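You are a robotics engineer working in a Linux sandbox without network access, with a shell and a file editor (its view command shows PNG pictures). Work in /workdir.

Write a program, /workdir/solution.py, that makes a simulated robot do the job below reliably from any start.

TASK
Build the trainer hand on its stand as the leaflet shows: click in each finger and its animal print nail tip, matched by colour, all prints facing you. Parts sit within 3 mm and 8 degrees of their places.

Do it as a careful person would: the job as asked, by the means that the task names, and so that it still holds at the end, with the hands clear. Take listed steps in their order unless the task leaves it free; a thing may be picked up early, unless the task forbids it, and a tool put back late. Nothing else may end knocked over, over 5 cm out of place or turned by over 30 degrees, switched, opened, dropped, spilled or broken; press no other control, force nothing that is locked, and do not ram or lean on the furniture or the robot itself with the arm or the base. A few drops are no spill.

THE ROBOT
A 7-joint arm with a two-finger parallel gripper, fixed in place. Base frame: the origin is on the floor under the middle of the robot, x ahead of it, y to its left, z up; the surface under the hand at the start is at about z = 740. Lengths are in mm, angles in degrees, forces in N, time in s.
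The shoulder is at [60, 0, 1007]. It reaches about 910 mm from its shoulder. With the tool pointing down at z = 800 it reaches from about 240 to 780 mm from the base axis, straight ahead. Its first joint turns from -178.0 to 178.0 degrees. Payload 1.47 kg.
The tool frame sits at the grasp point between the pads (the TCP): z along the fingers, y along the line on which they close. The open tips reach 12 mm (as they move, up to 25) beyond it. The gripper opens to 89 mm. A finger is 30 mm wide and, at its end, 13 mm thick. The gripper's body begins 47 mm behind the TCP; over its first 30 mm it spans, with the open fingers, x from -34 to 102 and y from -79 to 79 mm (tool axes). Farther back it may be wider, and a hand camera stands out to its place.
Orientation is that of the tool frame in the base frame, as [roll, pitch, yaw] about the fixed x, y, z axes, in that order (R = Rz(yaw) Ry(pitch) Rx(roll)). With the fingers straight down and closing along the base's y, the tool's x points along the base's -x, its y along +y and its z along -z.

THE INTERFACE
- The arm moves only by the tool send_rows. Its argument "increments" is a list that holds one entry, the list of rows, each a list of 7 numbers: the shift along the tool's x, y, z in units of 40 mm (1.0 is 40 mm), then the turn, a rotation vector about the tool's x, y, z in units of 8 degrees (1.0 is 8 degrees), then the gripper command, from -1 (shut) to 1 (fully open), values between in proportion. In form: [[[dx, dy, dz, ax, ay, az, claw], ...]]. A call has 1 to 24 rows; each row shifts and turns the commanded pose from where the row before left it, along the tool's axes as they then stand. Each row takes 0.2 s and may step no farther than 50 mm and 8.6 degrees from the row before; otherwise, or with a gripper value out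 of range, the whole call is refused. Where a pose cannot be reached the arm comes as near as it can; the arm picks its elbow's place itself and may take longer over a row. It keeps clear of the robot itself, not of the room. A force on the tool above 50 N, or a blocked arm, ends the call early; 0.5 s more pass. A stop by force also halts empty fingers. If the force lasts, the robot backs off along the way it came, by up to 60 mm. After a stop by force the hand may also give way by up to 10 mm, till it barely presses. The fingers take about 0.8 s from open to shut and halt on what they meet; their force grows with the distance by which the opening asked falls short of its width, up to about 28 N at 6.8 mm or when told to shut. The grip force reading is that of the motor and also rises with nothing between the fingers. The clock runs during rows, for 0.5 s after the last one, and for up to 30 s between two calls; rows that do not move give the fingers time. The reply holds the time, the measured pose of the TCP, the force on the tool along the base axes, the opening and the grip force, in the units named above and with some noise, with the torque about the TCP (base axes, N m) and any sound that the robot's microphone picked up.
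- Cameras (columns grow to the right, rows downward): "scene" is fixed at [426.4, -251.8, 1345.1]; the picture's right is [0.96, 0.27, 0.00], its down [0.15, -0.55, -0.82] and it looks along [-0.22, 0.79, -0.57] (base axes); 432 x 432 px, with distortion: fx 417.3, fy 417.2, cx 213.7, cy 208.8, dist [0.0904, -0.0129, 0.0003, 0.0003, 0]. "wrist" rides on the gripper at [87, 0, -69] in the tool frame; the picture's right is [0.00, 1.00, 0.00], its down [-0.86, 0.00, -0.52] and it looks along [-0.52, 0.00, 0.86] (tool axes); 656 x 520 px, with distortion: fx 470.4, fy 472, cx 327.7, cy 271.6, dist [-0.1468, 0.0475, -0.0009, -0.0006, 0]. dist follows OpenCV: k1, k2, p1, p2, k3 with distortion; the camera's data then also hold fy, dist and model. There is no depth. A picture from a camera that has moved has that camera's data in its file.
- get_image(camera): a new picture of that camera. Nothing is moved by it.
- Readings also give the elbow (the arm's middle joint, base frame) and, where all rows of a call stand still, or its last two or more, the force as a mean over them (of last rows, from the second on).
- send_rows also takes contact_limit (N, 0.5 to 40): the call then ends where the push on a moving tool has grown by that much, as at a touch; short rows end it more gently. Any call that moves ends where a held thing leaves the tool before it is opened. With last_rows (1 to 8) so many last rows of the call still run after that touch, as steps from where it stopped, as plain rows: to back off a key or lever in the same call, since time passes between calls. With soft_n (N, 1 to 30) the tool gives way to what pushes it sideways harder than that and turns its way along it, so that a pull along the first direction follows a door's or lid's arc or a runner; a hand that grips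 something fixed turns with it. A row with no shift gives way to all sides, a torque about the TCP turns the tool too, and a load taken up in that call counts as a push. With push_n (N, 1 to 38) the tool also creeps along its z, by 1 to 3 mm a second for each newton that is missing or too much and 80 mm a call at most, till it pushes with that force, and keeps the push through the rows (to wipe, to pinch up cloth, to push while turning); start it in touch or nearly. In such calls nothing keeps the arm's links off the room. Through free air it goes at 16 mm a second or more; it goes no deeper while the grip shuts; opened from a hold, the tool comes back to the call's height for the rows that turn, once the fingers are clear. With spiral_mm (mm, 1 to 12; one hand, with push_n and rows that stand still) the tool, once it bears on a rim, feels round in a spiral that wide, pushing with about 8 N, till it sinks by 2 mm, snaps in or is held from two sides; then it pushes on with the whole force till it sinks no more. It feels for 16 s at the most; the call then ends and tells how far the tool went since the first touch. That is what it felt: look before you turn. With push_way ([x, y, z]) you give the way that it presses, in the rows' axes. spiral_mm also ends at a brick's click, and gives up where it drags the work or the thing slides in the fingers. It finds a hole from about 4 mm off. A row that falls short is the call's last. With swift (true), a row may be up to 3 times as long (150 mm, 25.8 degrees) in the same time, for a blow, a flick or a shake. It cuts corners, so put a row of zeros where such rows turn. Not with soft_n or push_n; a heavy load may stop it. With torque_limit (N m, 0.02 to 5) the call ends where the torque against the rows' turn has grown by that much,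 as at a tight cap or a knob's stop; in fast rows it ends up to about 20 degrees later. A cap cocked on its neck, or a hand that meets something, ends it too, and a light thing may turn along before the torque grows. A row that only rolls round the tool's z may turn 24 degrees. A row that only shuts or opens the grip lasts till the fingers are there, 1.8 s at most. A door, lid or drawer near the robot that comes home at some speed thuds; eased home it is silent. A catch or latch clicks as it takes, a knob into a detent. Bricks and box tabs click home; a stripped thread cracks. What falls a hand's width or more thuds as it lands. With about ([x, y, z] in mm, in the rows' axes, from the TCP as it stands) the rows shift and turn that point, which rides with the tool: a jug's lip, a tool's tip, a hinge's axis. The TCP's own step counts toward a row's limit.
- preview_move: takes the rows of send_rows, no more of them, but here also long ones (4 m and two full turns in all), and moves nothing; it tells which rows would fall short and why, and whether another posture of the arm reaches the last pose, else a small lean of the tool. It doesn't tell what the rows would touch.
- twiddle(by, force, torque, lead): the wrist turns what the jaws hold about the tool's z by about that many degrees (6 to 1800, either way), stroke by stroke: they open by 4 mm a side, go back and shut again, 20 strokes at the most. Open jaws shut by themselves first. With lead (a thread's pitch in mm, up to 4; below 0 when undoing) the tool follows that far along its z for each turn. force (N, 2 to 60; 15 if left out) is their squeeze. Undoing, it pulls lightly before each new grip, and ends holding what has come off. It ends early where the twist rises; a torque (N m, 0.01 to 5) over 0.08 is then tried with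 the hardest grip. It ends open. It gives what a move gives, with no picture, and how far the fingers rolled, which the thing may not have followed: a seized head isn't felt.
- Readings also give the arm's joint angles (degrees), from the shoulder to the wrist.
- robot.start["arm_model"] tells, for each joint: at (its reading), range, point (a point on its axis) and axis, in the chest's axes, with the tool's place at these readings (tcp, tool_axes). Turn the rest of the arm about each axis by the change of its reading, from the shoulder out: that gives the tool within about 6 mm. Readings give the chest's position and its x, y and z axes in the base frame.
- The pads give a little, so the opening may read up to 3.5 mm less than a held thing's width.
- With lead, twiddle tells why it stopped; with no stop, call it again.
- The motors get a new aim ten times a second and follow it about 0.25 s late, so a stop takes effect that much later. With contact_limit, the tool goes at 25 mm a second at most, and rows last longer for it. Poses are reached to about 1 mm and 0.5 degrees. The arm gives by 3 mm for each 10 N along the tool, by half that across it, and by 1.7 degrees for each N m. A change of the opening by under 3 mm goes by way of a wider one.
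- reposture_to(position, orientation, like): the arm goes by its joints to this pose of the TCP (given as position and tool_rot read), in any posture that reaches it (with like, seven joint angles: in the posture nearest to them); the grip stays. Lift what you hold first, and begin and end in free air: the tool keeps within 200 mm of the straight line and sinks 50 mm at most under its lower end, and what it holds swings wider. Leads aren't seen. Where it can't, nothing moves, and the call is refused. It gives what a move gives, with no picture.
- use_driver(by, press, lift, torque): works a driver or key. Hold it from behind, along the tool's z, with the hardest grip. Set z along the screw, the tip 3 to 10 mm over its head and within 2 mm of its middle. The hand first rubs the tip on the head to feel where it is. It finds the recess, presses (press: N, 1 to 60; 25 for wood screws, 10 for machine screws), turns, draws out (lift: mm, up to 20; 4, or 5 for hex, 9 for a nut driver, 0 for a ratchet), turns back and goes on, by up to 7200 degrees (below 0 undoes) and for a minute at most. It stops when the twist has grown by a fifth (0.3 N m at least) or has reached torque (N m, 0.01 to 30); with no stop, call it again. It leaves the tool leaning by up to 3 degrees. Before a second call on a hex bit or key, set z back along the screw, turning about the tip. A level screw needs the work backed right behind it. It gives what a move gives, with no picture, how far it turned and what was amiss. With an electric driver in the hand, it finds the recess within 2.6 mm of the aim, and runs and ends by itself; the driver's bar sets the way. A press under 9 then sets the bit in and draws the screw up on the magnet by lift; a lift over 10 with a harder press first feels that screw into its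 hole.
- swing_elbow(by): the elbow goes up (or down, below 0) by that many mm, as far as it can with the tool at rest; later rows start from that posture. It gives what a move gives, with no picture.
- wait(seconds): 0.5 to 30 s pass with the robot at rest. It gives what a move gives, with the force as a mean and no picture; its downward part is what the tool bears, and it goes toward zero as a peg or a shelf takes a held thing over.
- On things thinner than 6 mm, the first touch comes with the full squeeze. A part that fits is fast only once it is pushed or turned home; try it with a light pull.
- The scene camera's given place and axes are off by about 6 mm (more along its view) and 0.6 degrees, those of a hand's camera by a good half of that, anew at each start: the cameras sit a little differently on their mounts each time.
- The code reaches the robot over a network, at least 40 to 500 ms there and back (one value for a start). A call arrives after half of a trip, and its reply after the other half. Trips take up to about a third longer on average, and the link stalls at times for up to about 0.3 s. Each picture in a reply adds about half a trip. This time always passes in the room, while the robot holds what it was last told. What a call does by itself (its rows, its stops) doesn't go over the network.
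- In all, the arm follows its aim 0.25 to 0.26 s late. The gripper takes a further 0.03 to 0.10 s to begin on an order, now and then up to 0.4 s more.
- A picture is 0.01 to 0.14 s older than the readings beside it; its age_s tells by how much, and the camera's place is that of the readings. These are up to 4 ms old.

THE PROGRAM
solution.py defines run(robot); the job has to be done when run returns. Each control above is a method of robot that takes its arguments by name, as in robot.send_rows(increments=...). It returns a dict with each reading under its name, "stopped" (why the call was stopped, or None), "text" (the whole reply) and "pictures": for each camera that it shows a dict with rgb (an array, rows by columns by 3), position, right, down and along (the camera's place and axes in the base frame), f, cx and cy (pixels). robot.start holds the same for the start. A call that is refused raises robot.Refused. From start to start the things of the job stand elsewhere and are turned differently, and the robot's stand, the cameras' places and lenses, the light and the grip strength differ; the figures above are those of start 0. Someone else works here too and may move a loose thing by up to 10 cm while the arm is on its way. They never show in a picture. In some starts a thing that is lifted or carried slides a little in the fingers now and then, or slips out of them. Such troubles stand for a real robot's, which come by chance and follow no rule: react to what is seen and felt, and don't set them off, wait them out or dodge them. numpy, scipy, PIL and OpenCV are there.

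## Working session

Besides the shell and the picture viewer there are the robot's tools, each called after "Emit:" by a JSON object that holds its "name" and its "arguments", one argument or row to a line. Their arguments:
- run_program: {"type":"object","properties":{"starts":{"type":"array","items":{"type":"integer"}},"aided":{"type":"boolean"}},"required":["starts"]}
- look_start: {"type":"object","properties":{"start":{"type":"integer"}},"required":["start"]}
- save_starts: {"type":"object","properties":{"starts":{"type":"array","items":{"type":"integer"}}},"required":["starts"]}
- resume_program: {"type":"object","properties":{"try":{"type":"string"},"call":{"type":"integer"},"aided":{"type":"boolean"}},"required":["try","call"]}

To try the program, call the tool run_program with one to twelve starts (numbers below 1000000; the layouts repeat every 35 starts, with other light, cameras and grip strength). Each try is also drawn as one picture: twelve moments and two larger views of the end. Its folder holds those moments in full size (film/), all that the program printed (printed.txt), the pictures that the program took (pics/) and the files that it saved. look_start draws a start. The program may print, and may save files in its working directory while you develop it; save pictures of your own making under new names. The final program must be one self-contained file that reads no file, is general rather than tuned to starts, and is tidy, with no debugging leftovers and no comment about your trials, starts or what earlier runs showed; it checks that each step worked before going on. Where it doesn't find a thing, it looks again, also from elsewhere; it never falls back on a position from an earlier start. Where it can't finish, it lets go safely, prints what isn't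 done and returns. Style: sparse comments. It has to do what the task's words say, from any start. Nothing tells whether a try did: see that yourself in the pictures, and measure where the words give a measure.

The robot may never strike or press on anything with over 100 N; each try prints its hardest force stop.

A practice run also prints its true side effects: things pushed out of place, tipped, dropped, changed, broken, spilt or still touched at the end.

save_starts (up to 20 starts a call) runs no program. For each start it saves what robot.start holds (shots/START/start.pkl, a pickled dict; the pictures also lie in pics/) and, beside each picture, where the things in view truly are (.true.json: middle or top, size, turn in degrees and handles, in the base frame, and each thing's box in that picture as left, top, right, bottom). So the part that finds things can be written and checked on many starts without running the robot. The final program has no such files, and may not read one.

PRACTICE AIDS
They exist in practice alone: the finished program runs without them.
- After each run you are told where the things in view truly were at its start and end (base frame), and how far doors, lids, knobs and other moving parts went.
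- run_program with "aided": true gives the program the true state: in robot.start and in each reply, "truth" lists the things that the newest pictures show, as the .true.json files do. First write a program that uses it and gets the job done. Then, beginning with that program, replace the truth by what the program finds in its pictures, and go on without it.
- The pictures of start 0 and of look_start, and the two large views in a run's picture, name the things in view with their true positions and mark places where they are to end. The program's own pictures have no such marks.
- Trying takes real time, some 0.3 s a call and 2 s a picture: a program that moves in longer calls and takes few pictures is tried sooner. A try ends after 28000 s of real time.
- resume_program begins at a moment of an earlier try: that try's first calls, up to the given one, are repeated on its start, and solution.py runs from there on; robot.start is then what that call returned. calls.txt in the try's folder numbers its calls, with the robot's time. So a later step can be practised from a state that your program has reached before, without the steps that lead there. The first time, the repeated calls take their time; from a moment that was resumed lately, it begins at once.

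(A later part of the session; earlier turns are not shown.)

```bash
cd /workdir; cat dev/src/g_job.py
```

```text
# ---------------------------------------------------------------- the job

SURVEY = [(610, 80, 100), (610, 55, 100), (610, 30, 100), (470, 40, 90), (470, 70, 90)]
PEG_PLAY = 6.0
TRIES = 20


class Job:
    def __init__(self, robot):
        self.arm, self.bench, self.table = Arm(robot), Bench(), None
        self.load = self.rest = None
        self.surveys, self.stale, self.clues = 0, True, []
        self.part, self.tool = self.bench.palm, None
        self.setbacks, self.failed, self.parked, self.errands = Counter(), [], 0, {}
        self.unsure, self.fumbles = set(), 0
        self.fingers = [self.bench.fingers[c] for c in (YELLOW, WHITE, PINK, GREEN, ORANGE)]
        self.nails = [self.bench.nails[c] for c in (YELLOW, PINK, WHITE, GREEN, ORANGE)]

    # ------------------------------------------------------------ looking

    def go(self, goal):
        done = self.arm.travel(goal, self.bench.hazards(), self.load)
        self.check_load()
        if not done:
            raise Trouble("the arm did not get there")

    def look_at(self, point, azimuth=None, away=220, elevation=80):
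        """A picture of the point, from the first of several places that the arm gets to."""
        azimuth = bearing(self.arm.kin.shoulder - point) if azimuth is None else azimuth
        for farther, steeper, aside in product((0, 70, 150), (0, 15, 30), (0, 35, -35)):
            goal = looking(point, azimuth + aside, elevation + steeper, away + farther)
            cloud, ends = self.bench.hazards(), self.arm.kin.postures(goal)
            if ends and self.arm.gap(goal, ends[0], cloud, self.load) > 25 and self.arm.route(goal, cloud, self.load):
                self.go(goal)
                return self.arm.picture()
        raise Trouble("there is no place to look from")

    def open_wide(self):
        """Clears the camera's view of the jaws, first rising till there is room for that."""
        arm = self.arm
        for _ in range(4):
            if hand_gap(arm.aim, OPEN, self.bench.hazards()) < 12:
                arm.line(shifted(arm.aim, UP * 40), 20)
        arm.width = OPEN

    def survey(self):
        """Looks over the whole table, each time from other places, and finds what is not known."""
        arm, bench = self.arm, self.bench
        aside, self.surveys = (0, 9, -9)[self.surveys % 3], self.surveys + 1
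        first = self.table is None
        if first:
            arm.line(arm.kin.drawn_in(shifted(arm.aim, UP * max(TABLE + 360 - arm.aim[2, 3], 0))))
        if not self.load:
            self.open_wide()
        views = []
        for r, azimuth, elevation in SURVEY:
            point = heading(azimuth + aside) * r + [arm.kin.shoulder[0], 0, TABLE]
            if arm.travel(looking(point, azimuth + aside + 180, elevation, 450), bench.hazards(), self.load):
                views.append(arm.picture())
            self.check_load()
        if len(views) < 3:
            raise Trouble("the table could not be looked over")
        if first:
            arm.tint[:] = table_tint(views)
            bench.calibrate(views)
        self.table = Table(views)
        large = [thing for thing in bench.things if thing not in bench.nails]
        clues, self.clues = self.clues, []
        self.unsure |= {part for part in bench.handled if part.T is None}
        for thing in large:
            if thing.T is not None and not (thing.held or thing.fast) and bench.inspect(thing, views) < 0.4:
                bench.lose(thing)
        for thing in large:
            if thing.T is None and not thing.fast:
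                bench.locate(thing, views + clues, self.table.spots)
                bench.join()
            if first and thing is bench.finger_holder:
                bench.calibrate(views)
        if not bench.known():
            raise Trouble("no part of the kit is in sight")
        bench.room = self.table.obstacles(views, [t for t in bench.known() if not t.held])
        if bench.stand.T is not None and not bench.stand.fast:
            self.look_at_stand()
        elif bench.stand.T is not None and any(part.T is None for part in self.fingers + self.nails):
            self.check_hand()
        if first:
            bench.calibrate(views)
        self.find_nails(views + clues)
        bench.room = self.table.obstacles(views, [t for t in bench.known() if not t.held])
        self.stale = False

    def look_at_stand(self):
        stand = self.bench.stand
        view = self.look_at(apply(stand.T, UP * STAND_PEG))
        self.confirm(stand, view)
        stand.T = upright(stand.T[:3, 3], peg_yaw(view, stand.T))
        stand.views += [view]

    def check_hand(self):
        """Looks at the hand from the front: fitted parts have to show in their places, and lost ones may."""
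        bench, palm = self.bench, self.bench.palm
        view = self.look_at(apply(palm.T, [-10, 0, 130]), bearing(palm.T[:, 1]), 280, 45)
        self.confirm(palm, view)
        for part in self.fingers + self.nails:
            base, seat = bench.home(part)
            if part.fast and not bench.shows(part, view):
                part.fast, self.part = False, part
                self.give_up_on(part, f"the {part.name} does not show in its place")
            if part.T is None and not part.fast and self.in_place(base):
                part.put(base.T @ seat, base)
                if not bench.shows(part, view) or bench.inspect(part, [view]) < 0.3:
                    part.put(None)

    def find_nails(self, views):
        bench, holder = self.bench, self.bench.tip_holder
        lost = [nail for nail in bench.things if nail in bench.nails and nail.T is None and not nail.fast]
        if lost and holder.T is not None:
            view = self.look_at(apply(holder.T, UP * 35), bearing(-holder.T[:, 1]), 260, 55)
            self.confirm(holder, view)
            lost = [nail for nail in lost if not bench.locate(nail, [view], self.table.spots[:0])]
        for nail in lost:
            bench.locate(nail, views, self.table.spots)

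    def examine(self, part):
        """Finds a part anew in close pictures from two sides; if it isn't there, they help the next survey."""
        self.part, point, bench = part, part.middle, self.bench
        self.unsure.discard(part)
        self.open_wide()
        azimuth = bearing(self.arm.kin.shoulder - point) + 20 * self.surveys % 60 - 20
        views = [self.look_at(point, azimuth + aside, 170 + part.mesh.radius, 60) for aside in (45, -45)]
        for base in (bench.tip_holder, bench.finger_holder):
            before = base.T
            near = before is not None and distance(before, pose(point)) < base.mesh.radius
            if near and bench.inspect(base, views) < 0.5:
                base.T = before
        bench.ghosts[part] = part.base, part.T
        if not bench.locate(part, views, self.table.spots[norm(self.table.spots - point[:2], axis=1) < 90]):
            self.clues = views
            self.give_up_on(part, f"a closer look does not show the {part.name}")
        bench.inspect(part, views, True)

    def confirm(self, thing, view, look_alikes=False):
        """Refits the thing to the view, which has to show it, unless it sits on the hand, where it may be hidden."""
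        if thing.base and thing.base.root is self.bench.palm:
            self.confirm(thing.base, view)
            before = thing.T
            if self.bench.inspect(thing, [view]) < 0.4:
                thing.T = before
        elif self.bench.inspect(thing, [view], look_alikes) < 0.27:
            self.clues = [view]
            self.give_up_on(thing, f"the {thing.name} is not where it was")

    def give_up_on(self, thing, why):
        """Forgets the thing's place, so that it is looked for anew."""
        self.bench.lose(thing)
        self.stale = True
        raise Trouble(why)

    def glance(self):
        """A picture from where the arm is, which also tells whether anything in it was moved."""
        view = self.arm.picture()
        for thing in self.bench.gone(view):
            self.give_up_on(thing, f"the {thing.name} was moved")
        return view

    # ------------------------------------------------------------ handling

    def check_load(self):
        part, opening = self.load, self.arm.opening
        if part and opening < self.arm.width + 1.2:
            self.load = self.tool = None
            part.put(None)
            self.give_up_on(part, f"the {part.name} slipped out")
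        if part and opening < 0.4 * part.held.width:
            part.held.width, self.fumbles = opening, max(self.fumbles, 2)
            raise Trouble(f"the {part.name} turned in the jaws")

    def widest(self, part, tool, grasp):
        """The widest opening round the part that still has room."""
        cloud = self.bench.cloud(part)
        for play in (14, 10, 7, 5)[int(grasp.width < 50):]:
            if min(hand_gap(shifted(tool, UP * z), grasp.width + 2 * play, cloud) for z in (0, 20, HOVER)) > 4:
                break
        else:
            play = PLAY
        return min(grasp.width + 2 * min(play, 14 - 8 * grasp.touch), OPEN)

    def approach(self, part, grasp, choose):
        """Goes over the part and looks closely, till the grasp then chosen is the one that the hand is over."""
        home = self.bench.home(part)[0]
        for _ in range(4):
            self.tool = tool = part.T @ grasp.T
            self.arm.width = self.widest(part, tool, grasp)
            self.go(shifted(tool, UP * HOVER))
            self.tool, view = None, self.glance()
            self.confirm(part, view, True)
            if part.base is home:
                part.T = upright(part.T[:3, 3], bearing(home.T[:, 0]))
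            grasp, self.tool = choose(), tool
            if grasp is None:
                break
            if alike(tool, part.T @ grasp.T):
                return grasp
        raise Trouble(f"a closer look shows no way to grip the {part.name}")

    def head_for(self, tool):
        """Notes the pose that the tool is about to go down to, where the arm as it stands must have room."""
        self.tool, q = tool, self.arm.kin.track(tool, self.arm.q, relax=0)
        if q is None or self.arm.kin.links_gap(q, self.bench.cloud()) < 7:
            raise Trouble("the arm has no room")

    def take(self, part, grasp, choose):
        arm, grasp = self.arm, self.approach(part, grasp, choose)
        tool = part.T @ grasp.T
        self.head_for(tool)
        arm.width = opening = self.widest(part, tool, grasp)
        arm.settle(shifted(tool, UP * 30))
        if not arm.line(shifted(tool, UP * (1 + 4 * grasp.touch)), 5, contact_limit=3):
            self.give_up_on(part, f"the jaws met something on their way to the {part.name}")
        if grasp.touch:
            arm.settle(shifted(tool, UP * 4))
            if not arm.line(shifted(tool, -UP * 4), 0.7, contact_limit=1.5):
                floor = TABLE + hand_heights(arm.T, opening)[:2].min()
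                part.T = shifted(part.T, UP * (floor - apply(part.T, part.mesh.V)[:, 2].min()))
        else:
            arm.settle(tool)
        # a hard squeeze on its edges would shoot a nail tip out of the jaws
        arm.grip(max(grasp.width - 4, 0) * grasp.touch, 2)
        if not max(0.96 * grasp.width - 4, arm.width + 1.2) < arm.opening < grasp.width + 3:
            arm.grip(opening)
            if grasp.touch:
                self.unsure.add(part)
                raise Trouble(f"the jaws found no hold on the {part.name}")
            self.give_up_on(part, f"the jaws missed the {part.name}")
        centred = pose(Y * -(inv(arm.T) @ tool)[1, 3]) @ inv(arm.T) @ part.T
        self.load, self.rest, grasp.T, self.fumbles = part, part.T, inv(centred), 0
        self.bench.handled[part] = part.T
        if part is self.bench.palm:
            self.bench.stand.put(self.bench.stand.T)
        part.put(centred, held=grasp)

    def let_go(self, base=None, seat=None):
        """Leaves the held part in the base's seat, or where it is, and draws the jaws off upwards."""
        arm, part = self.arm, self.load
        opening, by_wrist = self.widest(part, arm.T, part.held), part is self.bench.palm and not part.held.square
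        part.put(base.T @ seat if base else arm.T @ part.T, base)
        self.load = self.tool = None
        self.bench.join()
        arm.grip(opening)
        arm.line(arm.aim @ pose(-UP * 50 * by_wrist), 10)
        arm.line(shifted(arm.aim, UP * HOVER), 10, 2)
        return arm.picture()

    def pick(self, part, grasp):
        """Lifts the part, or presses it home if it sits in its own seat already."""
        home, seat = self.bench.home(part)
        seated = part.base is home
        self.take(part, grasp, lambda: next((move[0] for move in self.moves(part)), None))
        if seated:
            return self.set_down(home, seat, True)
        self.arm.line(shifted(self.arm.aim, UP * HOVER), 10)
        self.check_load()

    def depth(self, base):
        """How far the held part goes into the base."""
        if base is self.bench.stand:
            return STAND_PEG - STAND_TOP
        return -self.load.mesh.V[:, 2].min() if base else 0

    def over(self, base, seat, height):
        """The tool's pose with the held part that high over a seat of the base, or of the table."""
        return shifted(base.T @ seat if base else seat, UP * height) @ inv(self.load.T)

    def height(self, base, seat):
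        return self.arm.T[2, 3] - self.over(base, seat, 0)[2, 3]

    def check_grip(self, view):
        """Refits the held part; one that seems to have slid is looked at again, with less behind it in the picture."""
        arm, bench, part = self.arm, self.bench, self.load
        before, points, eye = part.T, part.cloud, CAMERA[:3, 3]
        rays = cKDTree(unit(points - eye))

        def clutter(T):
            return (rays.query(unit(apply(inv(T), bench.cloud()) - eye), distance_upper_bound=0.05)[0] < 1).sum()

        share = bench.inspect(part, [view])
        if (share < 0.3 or norm(part.cloud - points, axis=1).max() > 2) and clutter(arm.aim):
            part.T = before
            aside = [shifted(arm.aim, UP * 20 + 60 * heading(azimuth)) for azimuth in range(0, 360, 45)]
            self.go(next((T for T in sorted(aside, key=clutter) if arm.route(T, bench.hazards(), part)), arm.aim))
            share = bench.inspect(part, [arm.picture()])
        part.T = part.T if share > 0.3 else before
        part.held.T = inv(part.T)
        return share > 0.3

    def place(self, base, T):
        """Brings the held part over its place, looks at both and sets it down."""
        arm, bench, part = self.arm, self.bench, self.load
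        seat, depth = inv(base.T) @ T if base else T, self.depth(base)
        self.tool = planned = self.over(base, seat, 0)
        self.go(self.over(base, seat, depth + 25))
        self.tool, view = None, self.glance()
        if base:
            self.confirm(base, view)
            if not alike(planned, self.over(base, seat, 0)):
< truncated lines 307-335 >
...(0, 6, 12, 12, 6, 0, -6, -12, -12, -6)]
        guesses = [spun(seat, yaw) for yaw in (0, 17, -17) if not yaw or self.feasible(base, spun(seat, 1.5 * yaw))]
        for k, aside in enumerate(guesses + [shifted(seat, offset * depth / 6) for offset in (Y, -Y, X, -X)]):
            if k:
                arm.line(shifted(arm.aim, UP * (depth + 3 - self.height(base, seat))), 3)
                arm.settle(self.over(base, aside, depth + 3), 0.5)
            arm.line(self.over(base, aside, end), 3, contact_limit=3)
            for way in (1, -1, 1):
                height, path = self.height(base, seat), [arm.aim]
                if not max(depth - 7, end + 1) < height < depth + 2.5:
                    break
                for i, z in enumerate(np.arange(height, end, -0.35)):
                    fade = min((z - end) / 5, 1)
                    wiggled = shifted(aside, heading(75 * i * way) * fade * depth / 10)
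                    path += between(path[-1], self.over(base, spun(wiggled, twists[i * way % 10] * fade), z))
                arm.follow(path[1:], contact_limit=8)
            self.check_load()
            if not depth - 6 < self.height(base, seat) < depth + 2.5:
                break
        if self.height(base, seat) > depth - 6:
            self.failed.append(self.tool)
            self.stale |= part is self.bench.palm
            raise Trouble(f"the {part.name} did not go in")

    def peck_in(self, base, seat):
        """Finds the slot by light touches, since a nail tip that is held by its edges swivels when it is pushed."""
        arm = self.arm
        for y in (0, 1, -1, 2, -2, 0.5, -0.5, 3, -3):
            aside = shifted(seat, Y * y)
            arm.settle(self.over(base, aside, NAIL_TAB + 2), 0.6, 3)
            self.check_load()
            arm.line(self.over(base, aside, 1), 0.7, contact_limit=1.8)
            self.check_load()
            if self.height(base, seat) < NAIL_TAB / 2:
                return
            arm.line(shifted(arm.aim, UP * 3), 3)
        raise Trouble(f"the {self.load.name} did not go in")

    def drag(self, part):
        """Draws a lying part that can't be gripped into the open, under the tip of a jaw."""
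        arm, way = self.arm, self.planner(part).drag()
        if way is None:
            return False
        (tool, arm.width, by), self.part = way, part
        self.tool = tool
        self.go(shifted(tool, UP * HOVER))
        self.head_for(tool)
        if arm.line(shifted(tool, UP * 8), 5, contact_limit=3):
            arm.settle(shifted(tool, UP * 5))
        if not arm.line(shifted(tool, -UP * 5), 0.7, contact_limit=1.5):
            start, steps = arm.T, int(norm(by) / 8)
            for _ in range(steps):
                self.press(3, between(arm.aim, shifted(arm.aim, by / steps), 2))
                if arm.T[2, 3] < start[2, 3] - 6 or norm(arm.force[:2]) > 8:
                    break
            part.T = shifted(part.T, (arm.T - start)[:3, 3] * [1, 1, 0] / (1 + (part in self.fingers)))
        arm.line(shifted(arm.aim, UP * HOVER), 10)
        self.failed.append(tool)
        self.tool = None
        self.unsure.add(part)
        return True

    def press(self, force, path=None, **options):
        self.arm.follow(path or [self.arm.aim] * 4, push_n=force, push_way=(-self.arm.aim[2, :3]).tolist(), **options)

    def holds(self):
        """Whether the held part resists a light pull."""
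        start = self.arm.aim
        held_back = not self.arm.line(shifted(start, UP * 6), 2, contact_limit=1.6)
        self.arm.line(start, 2, 1)
        return held_back

    def set_down(self, base, seat, clicks):
        """Lowers the held part onto the table or into the seat, where it may have to be pressed till it clicks."""
        arm, part, depth = self.arm, self.load, self.depth(base)
        arm.heard, free = "", arm.force[2] < 2.5

        def snapped():
            return "snap" in arm.heard

        for below in (2, 6, 12):
            free = free and arm.line(self.over(base, seat, -below), 3, contact_limit=3) and not snapped()
        self.check_load()
        if free or self.height(base, seat) > depth + (10 if base else 15):
            self.stale = True
            raise Trouble(f"the {part.name} did not come down where it should")
        if base and self.height(base, seat) > 2.5 and not snapped():
            self.press(8, [arm.aim] * 8, **{"spiral_mm": 3} if self.height(base, seat) > depth - 2.5 else {})
        if clicks and not snapped():
            self.press(14)
        if arm.force[2] > 2.5:
            self.press(1)
        self.check_load()
        fast = clicks and (snapped() or (self.height(base, seat) < 2.5 and self.holds()))
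        if base and not fast and (clicks or self.height(base, seat) > depth / 2):
            self.stale |= part is self.bench.palm
            raise Trouble(f"the {part.name} did not go in")
        self.leave(base, seat, fast)

    def leave(self, base, seat, fast):
        part, square, view = self.load, self.load.held.square, self.let_go(base, seat)
        part.fast = fast
        may_fall = base is None and (square or part in self.nails) and part is not self.bench.palm
        if may_fall or base is self.bench.tip_holder:
            self.unsure.add(part)
        else:
            self.confirm(part, view, base is None)

    def back_off(self):
        """Draws the tool up and out of whatever it is in."""
        arm = self.arm
        arm.take_aim()
        if arm.gap(arm.aim, arm.q, self.bench.cloud(), self.load) < 15 or arm.T[2, 3] < TABLE + 300:
            with suppress(Trouble):
                arm.line(shifted(arm.aim, UP * 30), 10)
                arm.line(arm.kin.drawn_in(shifted(arm.aim, UP * 20)), 20)
            arm.take_aim()

    # ------------------------------------------------------------ the steps

    def front(self):
        """The yaw at which the prints face the robot across the table's edge."""
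        return self.table.yaw + wrap(bearing(self.bench.stand.T[:, 3]) - 90 - self.table.yaw) / 2

    def in_place(self, part):
        return self.bench.stand.fast or part.base is self.bench.stand if part is self.bench.palm else part.fast

    def planner(self, part, caution=0):
        return Planner(self.bench, self.table, self.arm, part, self.failed, caution)

    def moves(self, part, caution=0):
        """The moves that bring the part home, or to its holder while its home is not ready."""
        bench = self.bench
        base, seat = bench.home(part)
        if part.T is None or (part is bench.palm and base.T is None):
            return []
        if part is bench.palm and abs(wrap(bearing(base.T[:, 0]) - self.front())) > 90:
            base.T = spun(base.T, 180)
        ready = part is bench.palm or (self.in_place(base) and base.T is not None)
        waiting = [] if part.base else bench.holes(part, (0, 180))
        goals = self.errands.get(part) or ([(base, base.T @ seat)] if ready else waiting)
        planner, rest = self.planner(part, caution), self.rest if part.held else part.T
        if part in self.nails and face_up(rest):
            goals = planner.flips()
        if goals and part.base is base:
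            grasp = planner.easiest(goals[0][1], [grasp for grasp in top_grasps(bench, part) if grasp.square])
            return [(grasp, *goals[0])] * bool(grasp)
        return planner.plan(goals, rest) if goals else []

    def step(self, parts):
        """Does the next thing towards fitting one of the parts; False if there is no way for any."""
        for part in parts:
            if part in self.unsure and part.T is not None and part.base is not self.bench.home(part)[0]:
                self.examine(part)
                return True
            moves = self.moves(part)
            if moves:
                self.part, (grasp, base, T) = part, moves[0]
                self.setbacks[part] += 0.25
                self.place(base, T) if part.held else self.pick(part, grasp)
                return True
        return False

    def shut_in(self):
        """The fingers that could not be fetched once the palm is on its stand, or only by way of their holder."""
        bench = self.bench
        left = [finger for finger in self.fingers if finger.T is not None and not finger.fast]
        before = [(thing, thing.T, thing.base) for thing in [bench.palm] + left]
        bench.palm.put(upright(apply(bench.stand.T, UP * STAND_TOP), self.front()), bench.stand)
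        for _ in range(len(left)):
            ways = ((finger, [base for _, base, _ in self.moves(finger, 1)]) for finger in left)
            finger = next((finger for finger, way in ways if way and bench.finger_holder not in way), None)
            if finger is None:
                break
            finger.put(bench.palm.T @ bench.home(finger)[1], bench.palm)
            left.remove(finger)
        for thing, T, base in before:
            thing.put(T, base)
        return left

    def make_way(self, part):
        """Sends a finger that stands in the part's way to another hole; False if that doesn't help."""
        holder = self.bench.finger_holder
        for other in [finger for finger in self.fingers if finger.base is holder and finger is not part]:
            T = other.T
            for _, hole in self.bench.holes(other):
                other.T = hole
                helps, other.T = distance(hole, T) > 10 and self.moves(part), T
                if helps:
                    self.errands = {other: [(holder, hole), (holder, spun(hole, 180))]}
                    return self.step([other])
        return False

    def fetch_first(self):
        """Does the next thing towards standing the shut-in fingers in their holder; False if there is none."""
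        self.errands, self.parked = {}, self.parked + 1
        return self.parked < 2 * TRIES and any(self.step([part]) or self.make_way(part) for part in self.shut_in())

    def face_front(self):
        """Turns the stand by the palm, which then goes back to the middle of its play on the peg."""
        arm, bench, stand, palm = self.arm, self.bench, self.bench.stand, self.bench.palm
        self.part, planner = stand, self.planner(palm)
        by = wrap(self.front() - bearing(stand.T[:, 0]))

        def effort(grasp):
            outward = (spun(palm.T, by / 2) @ grasp.T)[:2, 0] @ unit(palm.T[:2, 3])
            return grasp.cost - 5 * outward + max(planner.effort(spun(palm.T, k * by), grasp) for k in (0, 0.5, 1))

        grasp = min(top_grasps(bench, palm), key=effort)
        if effort(grasp) == np.inf:
            raise Trouble("there is no room to turn the stand")
        self.take(palm, grasp, lambda: grasp)
        axis, start, over = pose(stand.T[:3, 3]), arm.aim, by + np.sign(by) * PEG_PLAY
        for yaws in (np.linspace(0, over, int(abs(over) / 5) + 2), np.linspace(over, by, 4)):
            if not arm.follow([spun(axis, yaw) @ inv(axis) @ start for yaw in np.r_[yaws, yaws[-1]]]):
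                break
        stand.T = spun(stand.T, bearing((arm.T @ palm.T)[:, 0]) - bearing(stand.T[:, 0]))
        self.confirm(palm, self.let_go(*bench.home(palm)))

    def advance(self):
        """Does the next thing that is to be done; False when nothing is left that can be done."""
        bench, palm = self.bench, self.bench.palm
        todo = [[part for part in parts if not self.in_place(part) and self.setbacks[part] < TRIES
                 and (part is palm or self.in_place(bench.home(part)[0]))]
                for parts in ([palm], self.fingers, self.nails)]
        parts = next((parts for parts in todo if parts), [])
        if self.stale:
            self.survey()
        elif self.load:
            if self.setbacks[self.load] >= TRIES or self.fumbles > 2 or not self.step([self.load]):
                self.put_down()
        elif bench.stand.T is None:
            self.setbacks[palm] += 2
            self.stale = True
            return self.setbacks[palm] < TRIES
        elif parts == [palm] and self.fetch_first():
            pass
        elif self.in_place(palm) and self.askew() and self.setbacks[bench.stand] < 3:
            self.face_front()
        elif not parts:
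            if self.in_place(palm):
                self.part = palm
                self.open_wide()
                self.check_hand()
            return False
        elif not self.step(parts):
            self.setbacks.update(parts * 2)
            if not any(self.free(part) for part in parts if part.T is not None and part.base is None):
                self.stale = True
                for part in parts:
                    bench.lose(part)
        return True

    def free(self, part):
        """Tries to make a way for a part on the table that can't be gripped."""
        before = part.T
        if not part.views or norm(part.views[0].T[:3, 3] - part.middle) > 350:
            self.examine(part)
        return (not alike(before, part.T) and self.moves(part)) or (not part.standing and self.drag(part))

    def askew(self):
        built = any(finger.fast for finger in self.fingers)
        return abs(wrap(self.front() - bearing(self.bench.stand.T[:, 0]))) > (30 if built else 12)

    def put_down(self):
        """Puts the held part on a free place, or failing that, down where the arm is."""
        self.part = part = self.load
        self.setbacks[part] += 0.25
        planner = self.planner(part)
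        places = [T for _, T in planner.clearings(self.rest, True)]
        efforts = [planner.effort(T, part.held, 0.1) + k // 12 for k, T in enumerate(places)]
        if min(efforts, default=np.inf) < np.inf and self.fumbles < 8 and self.setbacks[part] < 2 * TRIES:
            return self.place(None, places[int(np.argmin(efforts))])
        self.put_down_here()
        self.give_up_on(part, f"the {part.name} was put down where the arm was")

    def put_down_here(self):
        with suppress(Trouble):
            self.arm.line(shifted(self.arm.aim, UP * (TABLE - self.arm.aim[2, 3])), 10, contact_limit=3)
        self.arm.take_aim()
        self.let_go()

    def build(self):
        for _ in range(30 * TRIES):
            try:
                if not self.advance():
                    break
            except Exception as trouble:
                print("Setback:", trouble)
                self.stale |= not isinstance(trouble, Trouble)
                self.setbacks[self.part] += 1
                self.fumbles += 1
                self.failed += [self.tool] * (self.tool is not None)
                self.tool, self.errands = None, {}
                self.back_off()
            if self.setbacks[self.part] > 3 * TRIES:
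                break
        with suppress(Trouble):
            if self.load:
                self.put_down_here()
        self.back_off()
        left = [part.name for part in [self.bench.palm] + self.fingers + self.nails if not self.in_place(part)]
        print("Not fitted: " + ", ".join(left) if left else "The hand is built.")


def run(robot):
    Job(robot).build()
```

```bash
cd /workdir; cat dev/src/f_plan.py
```

```text
# ---------------------------------------------------------------- grasps

HOVER, PLAY, REGRASP = 45.0, 3.5, 5.0


def alike(A, B):
    return distance(A, B) < 8 and angle(A, B) < 13


class Grasp:
    """The tool's pose T in the part's frame, and the part's width there.

    A square grasp lines the part up with the pads; for a touch grasp the jaws come down on what it lies on.
    """

    def __init__(self, T, width, cost):
        self.T, self.width, self.cost = T, width, cost
        self.square = self.touch = False


def grasp_at(part, point, closing, up, tilt, x, depth, cost, align=0):
    """The tool leans by tilt about the closing line; the point lies at x across the jaws, depth behind their tips.

    With align, the closing line turns about up to where the part is narrowest between the pads.
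    """
    closing = unit(closing)
    across = unit(np.cross(up, closing))
    R = np.stack([across, closing, np.cross(across, closing)], 1) @ turn(Y, tilt)
    P = part.skin - point
    between_pads = (abs(P @ R[:, 0] + x) < 15) & (abs(P @ R[:, 2] - depth + 20) < 20)
    P = P[between_pads] if between_pads.any() else P
    swings = np.radians(np.arange(-12, 13, 2) if align else [0])[:, None]
    lines = closing * np.cos(swings) + across * np.sin(swings)
    y = lines @ P.T
    k = np.argmin(np.ptp(y, axis=1) + 1.5 * abs(swings[:, 0]))
    if swings[k]:
        return grasp_at(part, point, lines[k], up, tilt, x, depth, cost, align - 1)
    width = np.ptp(y[k])
    return Grasp(pose(point + R @ [-x, y[k].min() + width / 2, depth - tip_reach(width)], R), width, cost)


def low_grasps(part, rest, point, closing, tilts, cost, offsets=(0,), align=3):
    """Grasps on a lying part, with the jaws' lowest corner just above what it lies on."""
    up, floor, found = rest[2, :3], max(apply(rest, part.mesh.V)[:, 2].min(), TABLE), []
    height = apply(rest, point)[2] - floor
    above = 1.8 * (height > 4)
    below = min(height - above, 12)
    for side, tilt, offset in product((1, -1), tilts, offsets):
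        sin, cos = abs(np.sin(np.radians(tilt))), np.cos(np.radians(tilt))
        x = -np.sign(tilt) * max(15 - below / (2 * sin + 1e-6), 0)
        depth = (below - (15 - abs(x)) * sin) / cos
        grasp = grasp_at(part, point, side * closing, up, tilt, x + offset, depth, cost + abs(offset) / 10, align)
        rise = max(floor + above - TABLE - hand_heights(rest @ grasp.T, grasp.width)[:2].min(), 0)
        grasp.T, grasp.cost, grasp.touch = shifted(grasp.T, up * rise), grasp.cost + 0.5 * rise, not above
        found += [grasp] * int(rise < 0.6 * below and grasp.width < OPEN - 2)
    return found


def top_grasps(bench, part):
    """Grasps that suit the part when it stands."""
    if part is bench.palm:
        point, options = UP * 104, [(tilt, 0, 11) for tilt in (0, 15, -15, 30, -30)]
    elif part in bench.nails:
        point, options = UP * (NAIL_LENGTH - 4), list(product((0, 12, -12), (0, 5, -5), [5]))
    else:
        point = slot_of(part.colour) * [1, 0, 1] + 6 * UP
        options = list(product([0], (0, 5, -5, 9, -9), (3.5, 1))) + list(product((15, -15), (0, 5, -5), [1]))
    found = [grasp_at(part, point, closing, UP, tilt, x, depth, abs(tilt) / 15 + abs(x) / 20 + (depth < 2) / 2)
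             for closing in (Y, -Y) for tilt, x, depth in options]
    for grasp in found:
        grasp.square = True
    if part in bench.fingers:
        found += [grasp_at(part, point - 6 * UP, closing, UP, tilt, x, 11, 2 + abs(tilt) / 30 + abs(x) / 15)
                  for closing, tilt, x in product((X, -X, Y, -Y), (0, 15, -15, 30, -30), (0, 6, -6))]
    return found


def face_up(T):
    return T[2, 1] < -0.85


def lying_grasps(bench, part, rest):
    """Grasps that suit the pose which the part lies in; a nail tip with its print up only has a hold at its ends."""
    up = rest[2, :3]
    level = unit(np.cross(up, UP))
    if part is bench.palm:
        tilts = (0, 15, -15, -22, -26, -30, -34, 35, 50, 60)
        return [grasp for z, cost in ((11, 0), (112, 1))
                for grasp in low_grasps(part, rest, UP * z, level, tilts, cost, align=0)]
    if part in bench.nails and face_up(rest):
        tilts = [0] + [side * tilt for tilt in (18, 30, 37, 45, 52, 58) for side in (1, -1)]
        return low_grasps(part, rest, np.array([0, -0.5, 11]), np.cross(level, up), tilts, 0, align=0)
    if part in bench.nails:
        return [grasp for z, tilts, cost in ((19.5, (44, 48, 51, 54, 57), 0), (11, (0, 15, -15, 30), 0.3))
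                for grasp in low_grasps(part, rest, UP * z, level, tilts, cost, align=0)]
    tip = slot_of(part.colour) * [1, 0, 1]
    found = low_grasps(part, rest, tip + 2 * UP, level, (32, 38, 44, 50, 54, 58, 61, 64), 0)
    for point in (tip, np.array([FINGER_BENDS[part.colour][2], 0, tip[2] / 3]), UP * BAND / 2):
        found += low_grasps(part, rest, point, level, (0, 12, -12, 24, -24) + (36, 48) * (point is not tip), 0.3)
    for z in (BAND / 2, -7):
        found += low_grasps(part, rest, UP * z, level, (0, 10, -10), 1, (10, -10))
    dome = tip + UP * (LEDGE - DOME)
    span = dome + UP * FINGER_PEG
    middle = dome + unit(span) * DOME / 2 - span / 2
    span -= up * (span @ up)
    found += low_grasps(part, rest, middle, span, (22, -22, 30, -30, 38, -38, 46, -46), 3, align=0)
    for swing in (0, 7, -7, 13, -13):
        room = 10.5 - norm(span) / 2 * np.sin(np.radians(abs(swing)))
        found += low_grasps(part, rest, middle, turn(up, swing) @ span, (0, 7, -7, 14, -14), 3 + abs(swing) / 5,
                            (0, room / 2, -room / 2, room, -room), 0)
    return found


class Planner:
    """Finds the grasp and the place for a part's next move: home, or to where it can be gripped anew."""

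    def __init__(self, bench, table, arm, part, failed, caution):
        self.bench, self.table, self.kin, self.part, self.failed = bench, table, arm.kin, part, failed
        self.caution = caution
        self.below = shifted(arm.aim, -UP * HOVER)
        self.cloud = bench.cloud(part)

    def tool_at(self, T, grasp):
        """The tool's pose for one or many poses of the part, which is let go higher if the jaws reach below it."""
        tool, on_foot = T @ grasp.T, (T[..., 2, 2] > 0.9) & (self.part is self.bench.palm)
        short = on_foot * (T[..., 2, 3] - TABLE) + 2.5 - hand_heights(tool, grasp.width)[..., :2].min(-1)
        tool[..., 2, 3] += np.clip(short, 0, 12) * (on_foot | (grasp is self.part.held))
        return tool

    def in_reach(self, T, grasp, least=0.9):
        """For one or many poses of the part: the tool points down, clears the table and is not too far away."""
        tool = self.tool_at(T, grasp)
        wrist, heights = self.kin.wrist(tool), hand_heights(tool, grasp.width)
        near = np.maximum(norm(wrist, axis=-1), norm(wrist + UP * HOVER, axis=-1)) < REACH - 5 * self.caution
        tips = heights[..., :2].min(-1) > least - 2 * (grasp.touch & (T[..., 2, 2] < 0.9))
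        return near & tips & (heights[..., 2:].min(-1) > least + 1.6) & (tool[..., 2, 2] < -0.2)

    def effort(self, T, grasp, least=0.9):
        """How awkward it is to hold the part at T by this grasp; infinite if that can't be done."""
        if not self.in_reach(T, grasp, least):
            return np.inf
        tool, opening = self.tool_at(T, grasp), min(grasp.width + 2 * PLAY, OPEN)
        above, heights = shifted(tool, UP * HOVER), hand_heights(tool, grasp.width)
        touch = grasp.touch and T[2, 2] < 0.9
        near, gap = self.cloud[norm(self.cloud - tool[:3, 3], axis=1) < 260], 8
        if touch and distance(T, self.part.T) < 1 and heights[:2].min() > 5 and not self.bears(tool, grasp.width + 12):
            return np.inf
        near = near[near[:, 2] > TABLE + heights[:2].min() + 1.5] if touch else near
        for height in (0, 20, HOVER):
            gap = hand_gap(shifted(tool, UP * height), opening, near, gap)
            if gap < least + self.caution:
                return np.inf
        if min(hand_gap(shifted(tool, UP * height), grasp.width, near, 5) for height in (70, 100, 130)) < min(gap, 4):
            return np.inf
        own, only_placed = apply(T, self.part.points), grasp is self.part.held or distance(tool, T @ grasp.T) > 0
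        if not only_placed and min(hand_gap(shifted(tool, UP * z), opening, own) for z in (0, 10, 25, HOVER)) < 0.4:
            return np.inf
        failures = sum(distance(tool, T) < 20 and angle(tool, T) < 16 for T in self.failed)
        if failures > 2 and not self.part.held:
            return np.inf
        sight = unit(apply(above, CAMERA[:3, 3]) - T[:3, 3])
        along = (near - T[:3, 3]) @ sight
        hidden = ((along > 15) & (norm(near - T[:3, 3] - along[:, None] * sight, axis=1) < 3)).any()
        for q in self.kin.postures(tool):
            room, lifted = self.kin.links_gap(q, self.cloud), self.kin.track(above, q, 12, 1)
            if room > 9 + 12 * self.caution and lifted is not None and self.kin.postures(above):
                tight = np.maximum([2 - gap, 5.5 - heights[2:].min(), 24 - room], 0) @ [4, 2, 0.4]
                cramped = np.clip(25 - np.degrees(min(q[5], lifted[5])), 0, 50) / 12
                strain = max(self.kin.strain(q), self.kin.strain(lifted))
                return 0.05 * (8 - gap) ** 2 + tight + cramped + strain + 2 * hidden + 2 * failures ** 2
        return np.inf

    def bears(self, tool, opening):
        """Whether the tips of both jaws come down on some thing."""
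        tips = apply(tool, [[x, y * (opening / 2 + 4), tip_reach(opening)] for y in (1, -1) for x in (-13, 0, 13)])
        return (norm(self.cloud - tips[:, None], axis=2).reshape(2, -1).min(1) < 3.5).all()

    def bonus(self, T, grasp):
        """The grasp that the hand is already over is preferred."""
        return 1.5 * alike(T @ grasp.T, self.below)

    def easiest(self, T, grasps):
        """The best of the grasps for the part at T, or None."""
        costs = [grasp.cost + self.effort(T, grasp) - self.bonus(T, grasp) for grasp in grasps]
        return grasps[int(np.argmin(costs))] if min(costs) < np.inf else None

    def clearings(self, rest, may_fall=False):
        """Places on the bare table, away from all else, for the part to rest as it did, or for the palm to stand."""
        table, part = self.table, self.part
        xy, radius = table.xy[table.bare], part.mesh.radius * (1 + may_fall / 2)
        room, inland = cKDTree(self.cloud[:, :2]).query(xy)[0] - radius, table.inland(xy) - radius
        merit = np.minimum(room, 60) + 0.3 * np.minimum(inland, 80) - 1e3 * ((room < 15) | (inland < 20))
        merit -= 0.2 * abs(norm(xy - self.kin.shoulder[:2], axis=1) - 490)
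        merit -= sum(0.07 * norm(xy - T[:2, 3], axis=1) for T in (rest, self.bench.home(part)[0].T) if T is not None)
        rests = [rest] * int(rest[2, 2] < 0.9 or may_fall) + part.rests[:part is self.bench.palm]
        rests = [shifted(T, -np.r_[apply(T, part.mesh.middle)[:2], apply(T, part.mesh.V)[:, 2].min()]) for T in rests]
        poses = []
        for _ in range(4):
            if merit.max(initial=-1e3) > -500:
                spot = xy[merit.argmax()]
                merit[norm(xy - spot, axis=1) < 90] = -1e3
                poses += [upright([*spot, TABLE], yaw) @ T for T in rests for yaw in range(0, 360, 30)]
        return [(None, T) for T in poses]

    def flips(self):
        """Poses on edge, just over a clearing, from which a nail tip falls on its print."""
        prone = shifted(self.part.rests[0], UP * TABLE)
        grasps = lying_grasps(self.bench, self.part, prone)[1:10:5]
        places = [T for _, T in self.clearings(prone, True) if any(self.effort(T, grasp) < 3 for grasp in grasps)]
        return [(None, shifted(spun(T, side * 85), UP * 30)) for T in places for side in (1, -1)]

    def drag(self):
        """A tool pose and an opening with a jaw's tip on the lying part, and a shift that draws it into the open."""
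        P, kin = self.part.cloud, self.kin
        centre, cloud = P.mean(0), self.cloud[norm(self.cloud - P.mean(0), axis=1) < 380]
        top = np.r_[centre[:2], P[norm(P[:, :2] - centre[:2], axis=1) < 6, 2].max()]
        footprints, walls = cKDTree(self.cloud[:, :2]), cKDTree(self.cloud[self.cloud[:, 2] > P[:, 2].min() + 2])

        def merit(by):
            gaps = [walls.query(P[::4] + by * t)[0].min() for t in np.linspace(0, 1, 12)]
            end = centre[:2] + by[:2]
            room = min(footprints.query(P[::4, :2] + by[:2])[0].min(), 45) - 0.1 * norm(by)
            room -= 0.3 * abs(norm(end - kin.shoulder[:2]) - 490) + max(40 - self.table.inland(end), 0)
            return room - 100 * (min(gaps) < min(gaps[0], 3) - 1)

        def clear(tool, opening, heights):
            gaps = (hand_gap(shifted(tool, UP * z), opening, cloud, 8) - 4 * (z > 30) for z in heights)
            return hand_heights(tool, opening).min() > 1 and all(gap > 2 for gap in gaps)

        def reached(tool):
            roomy = any(kin.links_gap(q, self.cloud) > 9 for q in kin.postures(tool))
            return roomy and kin.postures(shifted(tool, UP * HOVER))

        shifts = [heading(azimuth) * far for azimuth, far in product(range(0, 360, 15), (25, 45, 70))]
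        gains = [(merit(by) - merit(0 * UP), by) for by in shifts]
        gains = sorted((gain for gain in gains if gain[0] > -8), key=lambda gain: -gain[0])
        touches = [(0, 0, 0, x, y) for y in (0, 5, -5) for x in (0, 10, -10, 14, -14)]
        touches += [(0, 0, side * tilt, side * -14, y)
                    for tilt, side, y in product((10, 20, 35, 50), (1, -1), (0, 4, -4))]
        touches += [(70, side * roll, tilt, -14 * np.sign(tilt), side * 41)
                    for roll, tilt, side in product((10, 20), (0, 20, -20, 35, -35), (1, -1))]
        options = []
        for (k, (opening, roll, tilt, x, y)), yaw in product(enumerate(touches), range(0, 360, 15)):
            R = turn(UP, yaw) @ turn(X, 180 + roll) @ turn(Y, tilt)
            tool = pose(top - R @ [x, y, tip_reach(opening)], R)
            if len(options) > 11 or norm(kin.wrist(tool)) > REACH:
                continue
            if clear(tool, opening, (0, 20, HOVER, 75, 105, 135)) and reached(tool):
                tried = sum(distance(tool, T) < 20 and angle(tool, T) < 30 for T in self.failed)
                for gain, by in gains:
                    way = (clear(shifted(tool, by * t), opening, (0, HOVER)) for t in (1, 0.25, 0.5, 0.75))
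                    if all(way) and reached(shifted(tool, by)):
                        options.append((gain - k / 2 - 15 * tried, tool, opening, by))
                        break
        return max(options, key=lambda option: option[0])[1:] if options else None

    def plan(self, goals, rest):
        """The moves (grasp, base, pose) that bring the part to a goal; it lies at rest, or lay there and is held."""
        bench, part, held = self.bench, self.part, self.part.held
        grasps = [held] * bool(held) + top_grasps(bench, part)
        grasps += lying_grasps(bench, part, rest) if rest[2, 2] < 0.9 else []
        places = [(part.base, rest)] + bench.holes(part, (0, 180)) + self.clearings(rest)
        first_goal, places = len(places), places + goals
        cost = np.array([grasp.cost for grasp in grasps])
        way = np.array([distance(T, rest) + distance(T, goals[0][1]) for _, T in places]) / 400
        # efforts are guessed, and worked out only along the cheapest way
        poses, least = np.array([T for _, T in places]), [0.1 if grasp is held else 0.9 for grasp in grasps]
        efforts = np.where([self.in_reach(poses, *args) for args in zip(grasps, least)], 0.3, np.inf).T
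        sure, bonus = np.zeros(efforts.shape, bool), np.zeros(efforts.shape)
        bonus[0] = [self.bonus(rest, grasp) for grasp in grasps]
        efforts -= bonus
        if part in bench.nails and goals[0][0] in bench.fingers:
            efforts[first_goal:, [not grasp.square for grasp in grasps]] = np.inf
        if held:
            efforts[0], sure[0] = np.r_[0, cost[1:] + np.inf], True
        while True:
            to_go = np.r_[np.full(first_goal, np.inf), np.zeros(len(goals))]
            for _ in range(5):
                onward = (efforts + (to_go + way)[:, None]).min(0) + cost
                to_go[:first_goal] = (efforts[:first_goal] + onward).min(1) + REGRASP
            if to_go[0] == np.inf:
                return []
            steps, place = [], 0
            while place < first_goal:
                g = (efforts[place] + onward).argmin()
                steps += [(place, g), ((efforts[:, g] + to_go + way).argmin(), g)]
                place = steps[-1][0]
            doubtful = [step for step in steps if not sure[step]]
            if not doubtful:
                return [(grasps[g], *places[place]) for place, g in steps[1::2]]
            place, g = min(doubtful, key=lambda step: step[0] % first_goal)
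            efforts[place, g] = self.effort(places[place][1], grasps[g], least[g]) - bonus[place, g]
            sure[place, g] = True
```

```bash
cd /workdir; ls runs | tail -30
```

```text
029_start140
029_start143
029_start146
029_start149
030_start146
030_start149
031_start156
031_start157
031_start158
031_start159
031_start160
031_start161
031_start162
031_start163
031_start164
031_start165
031_start166
031_start167
032_start168
032_start169
032_start170
032_start171
032_start172
032_start173
032_start174
032_start175
032_start176
032_start177
032_start178
032_start179
```

```bash
cd /workdir; ls runs/032_start177 runs/032_start177/film; ls runs/032_start177/pics | wc -l; cat runs/032_start177/printed.txt | head -80; wc -l runs/032_start177/calls.txt; echo; cat runs/032_start179/printed.txt | head -60
```

```text
runs/032_start177:
calls.txt
film
film.png
pics
printed.txt
solution.py

runs/032_start177/film:
00_0s.png
01_91s.png
02_164s.png
03_243s.png
04_354s.png
05_567s.png
06_789s.png
07_1221s.png
08_1435s.png
09_1681s.png
10_2110s.png
11_2410s.png
664
Setback: the thumb slipped out
Setback: the palm slipped out
Setback: the jaws missed the palm
Setback: the jaws missed the palm
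Setback: the jaws missed the palm
Setback: the stand is not where it was
Setback: the palm was put down where the arm was
Setback: the table could not be looked over
Setback: the table could not be looked over
Setback: the table could not be looked over
Setback: a closer look does not show the thumb
Setback: a closer look does not show the thumb
Setback: a closer look does not show the thumb
Setback: a closer look does not show the thumb
Setback: a closer look does not show the thumb
Setback: a closer look does not show the thumb
Setback: a closer look does not show the thumb
Setback: a closer look does not show the thumb
Setback: a closer look does not show the thumb
Setback: a closer look does not show the thumb
Setback: a closer look does not show the thumb
Setback: a closer look does not show the thumb
Setback: a closer look does not show the thumb
Setback: a closer look does not show the thumb
Setback: a closer look does not show the thumb
Setback: a closer look does not show the thumb
Setback: a closer look does not show the thumb
Setback: a closer look does not show the thumb
Setback: a closer look does not show the thumb
Setback: a closer look does not show the thumb
Setback: a closer look does not show the thumb
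Setback: a closer look does not show the thumb
Setback: a closer look does not show the thumb
Setback: the jaws missed the palm
Setback: the jaws missed the palm
Setback: the jaws missed the palm
Setback: the palm is not where it was
Setback: the palm slipped out
Setback: the stand is not where it was
Setback: the palm was put down where the arm was
Setback: the table could not be looked over
Setback: the table could not be looked over
Setback: the table could not be looked over
Setback: the table could not be looked over
Setback: the table could not be looked over
Setback: the table could not be looked over
Setback: the table could not be looked over
Setback: the table could not be looked over
Setback: the table could not be looked over
Setback: the table could not be looked over
Setback: the table could not be looked over
Setback: the table could not be looked over
Setback: the table could not be looked over
Setback: the table could not be looked over
Setback: the table could not be looked over
Setback: the table could not be looked over
Setback: the table could not be looked over
Setback: the table could not be looked over
Setback: the table could not be looked over
Setback: the table could not be looked over
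Setback: the table could not be looked over
Setback: the table could not be looked over
Setback: the table could not be looked over
Setback: the table could not be looked over
Setback: the table could not be looked over
Setback: the table could not be looked over
Setback: the table could not be looked over
Setback: the table could not be looked over
Setback: the table could not be looked over
Setback: the table could not be looked over
Setback: the table could not be looked over
Setback: the table could not be looked over
Setback: the table could not be looked over
Setback: the table could not be looked over
Setback: the table could not be looked over
Setback: the table could not be looked over
Setback: the table could not be looked over
Setback: the table could not be looked over
Setback: the table could not be looked over
Setback: the table could not be looked over
1053 runs/032_start177/calls.txt

Setback: a closer look shows no way to grip the thumb
Setback: the tiger nail tip slipped out
Not fitted: thumb, leopard nail tip
```

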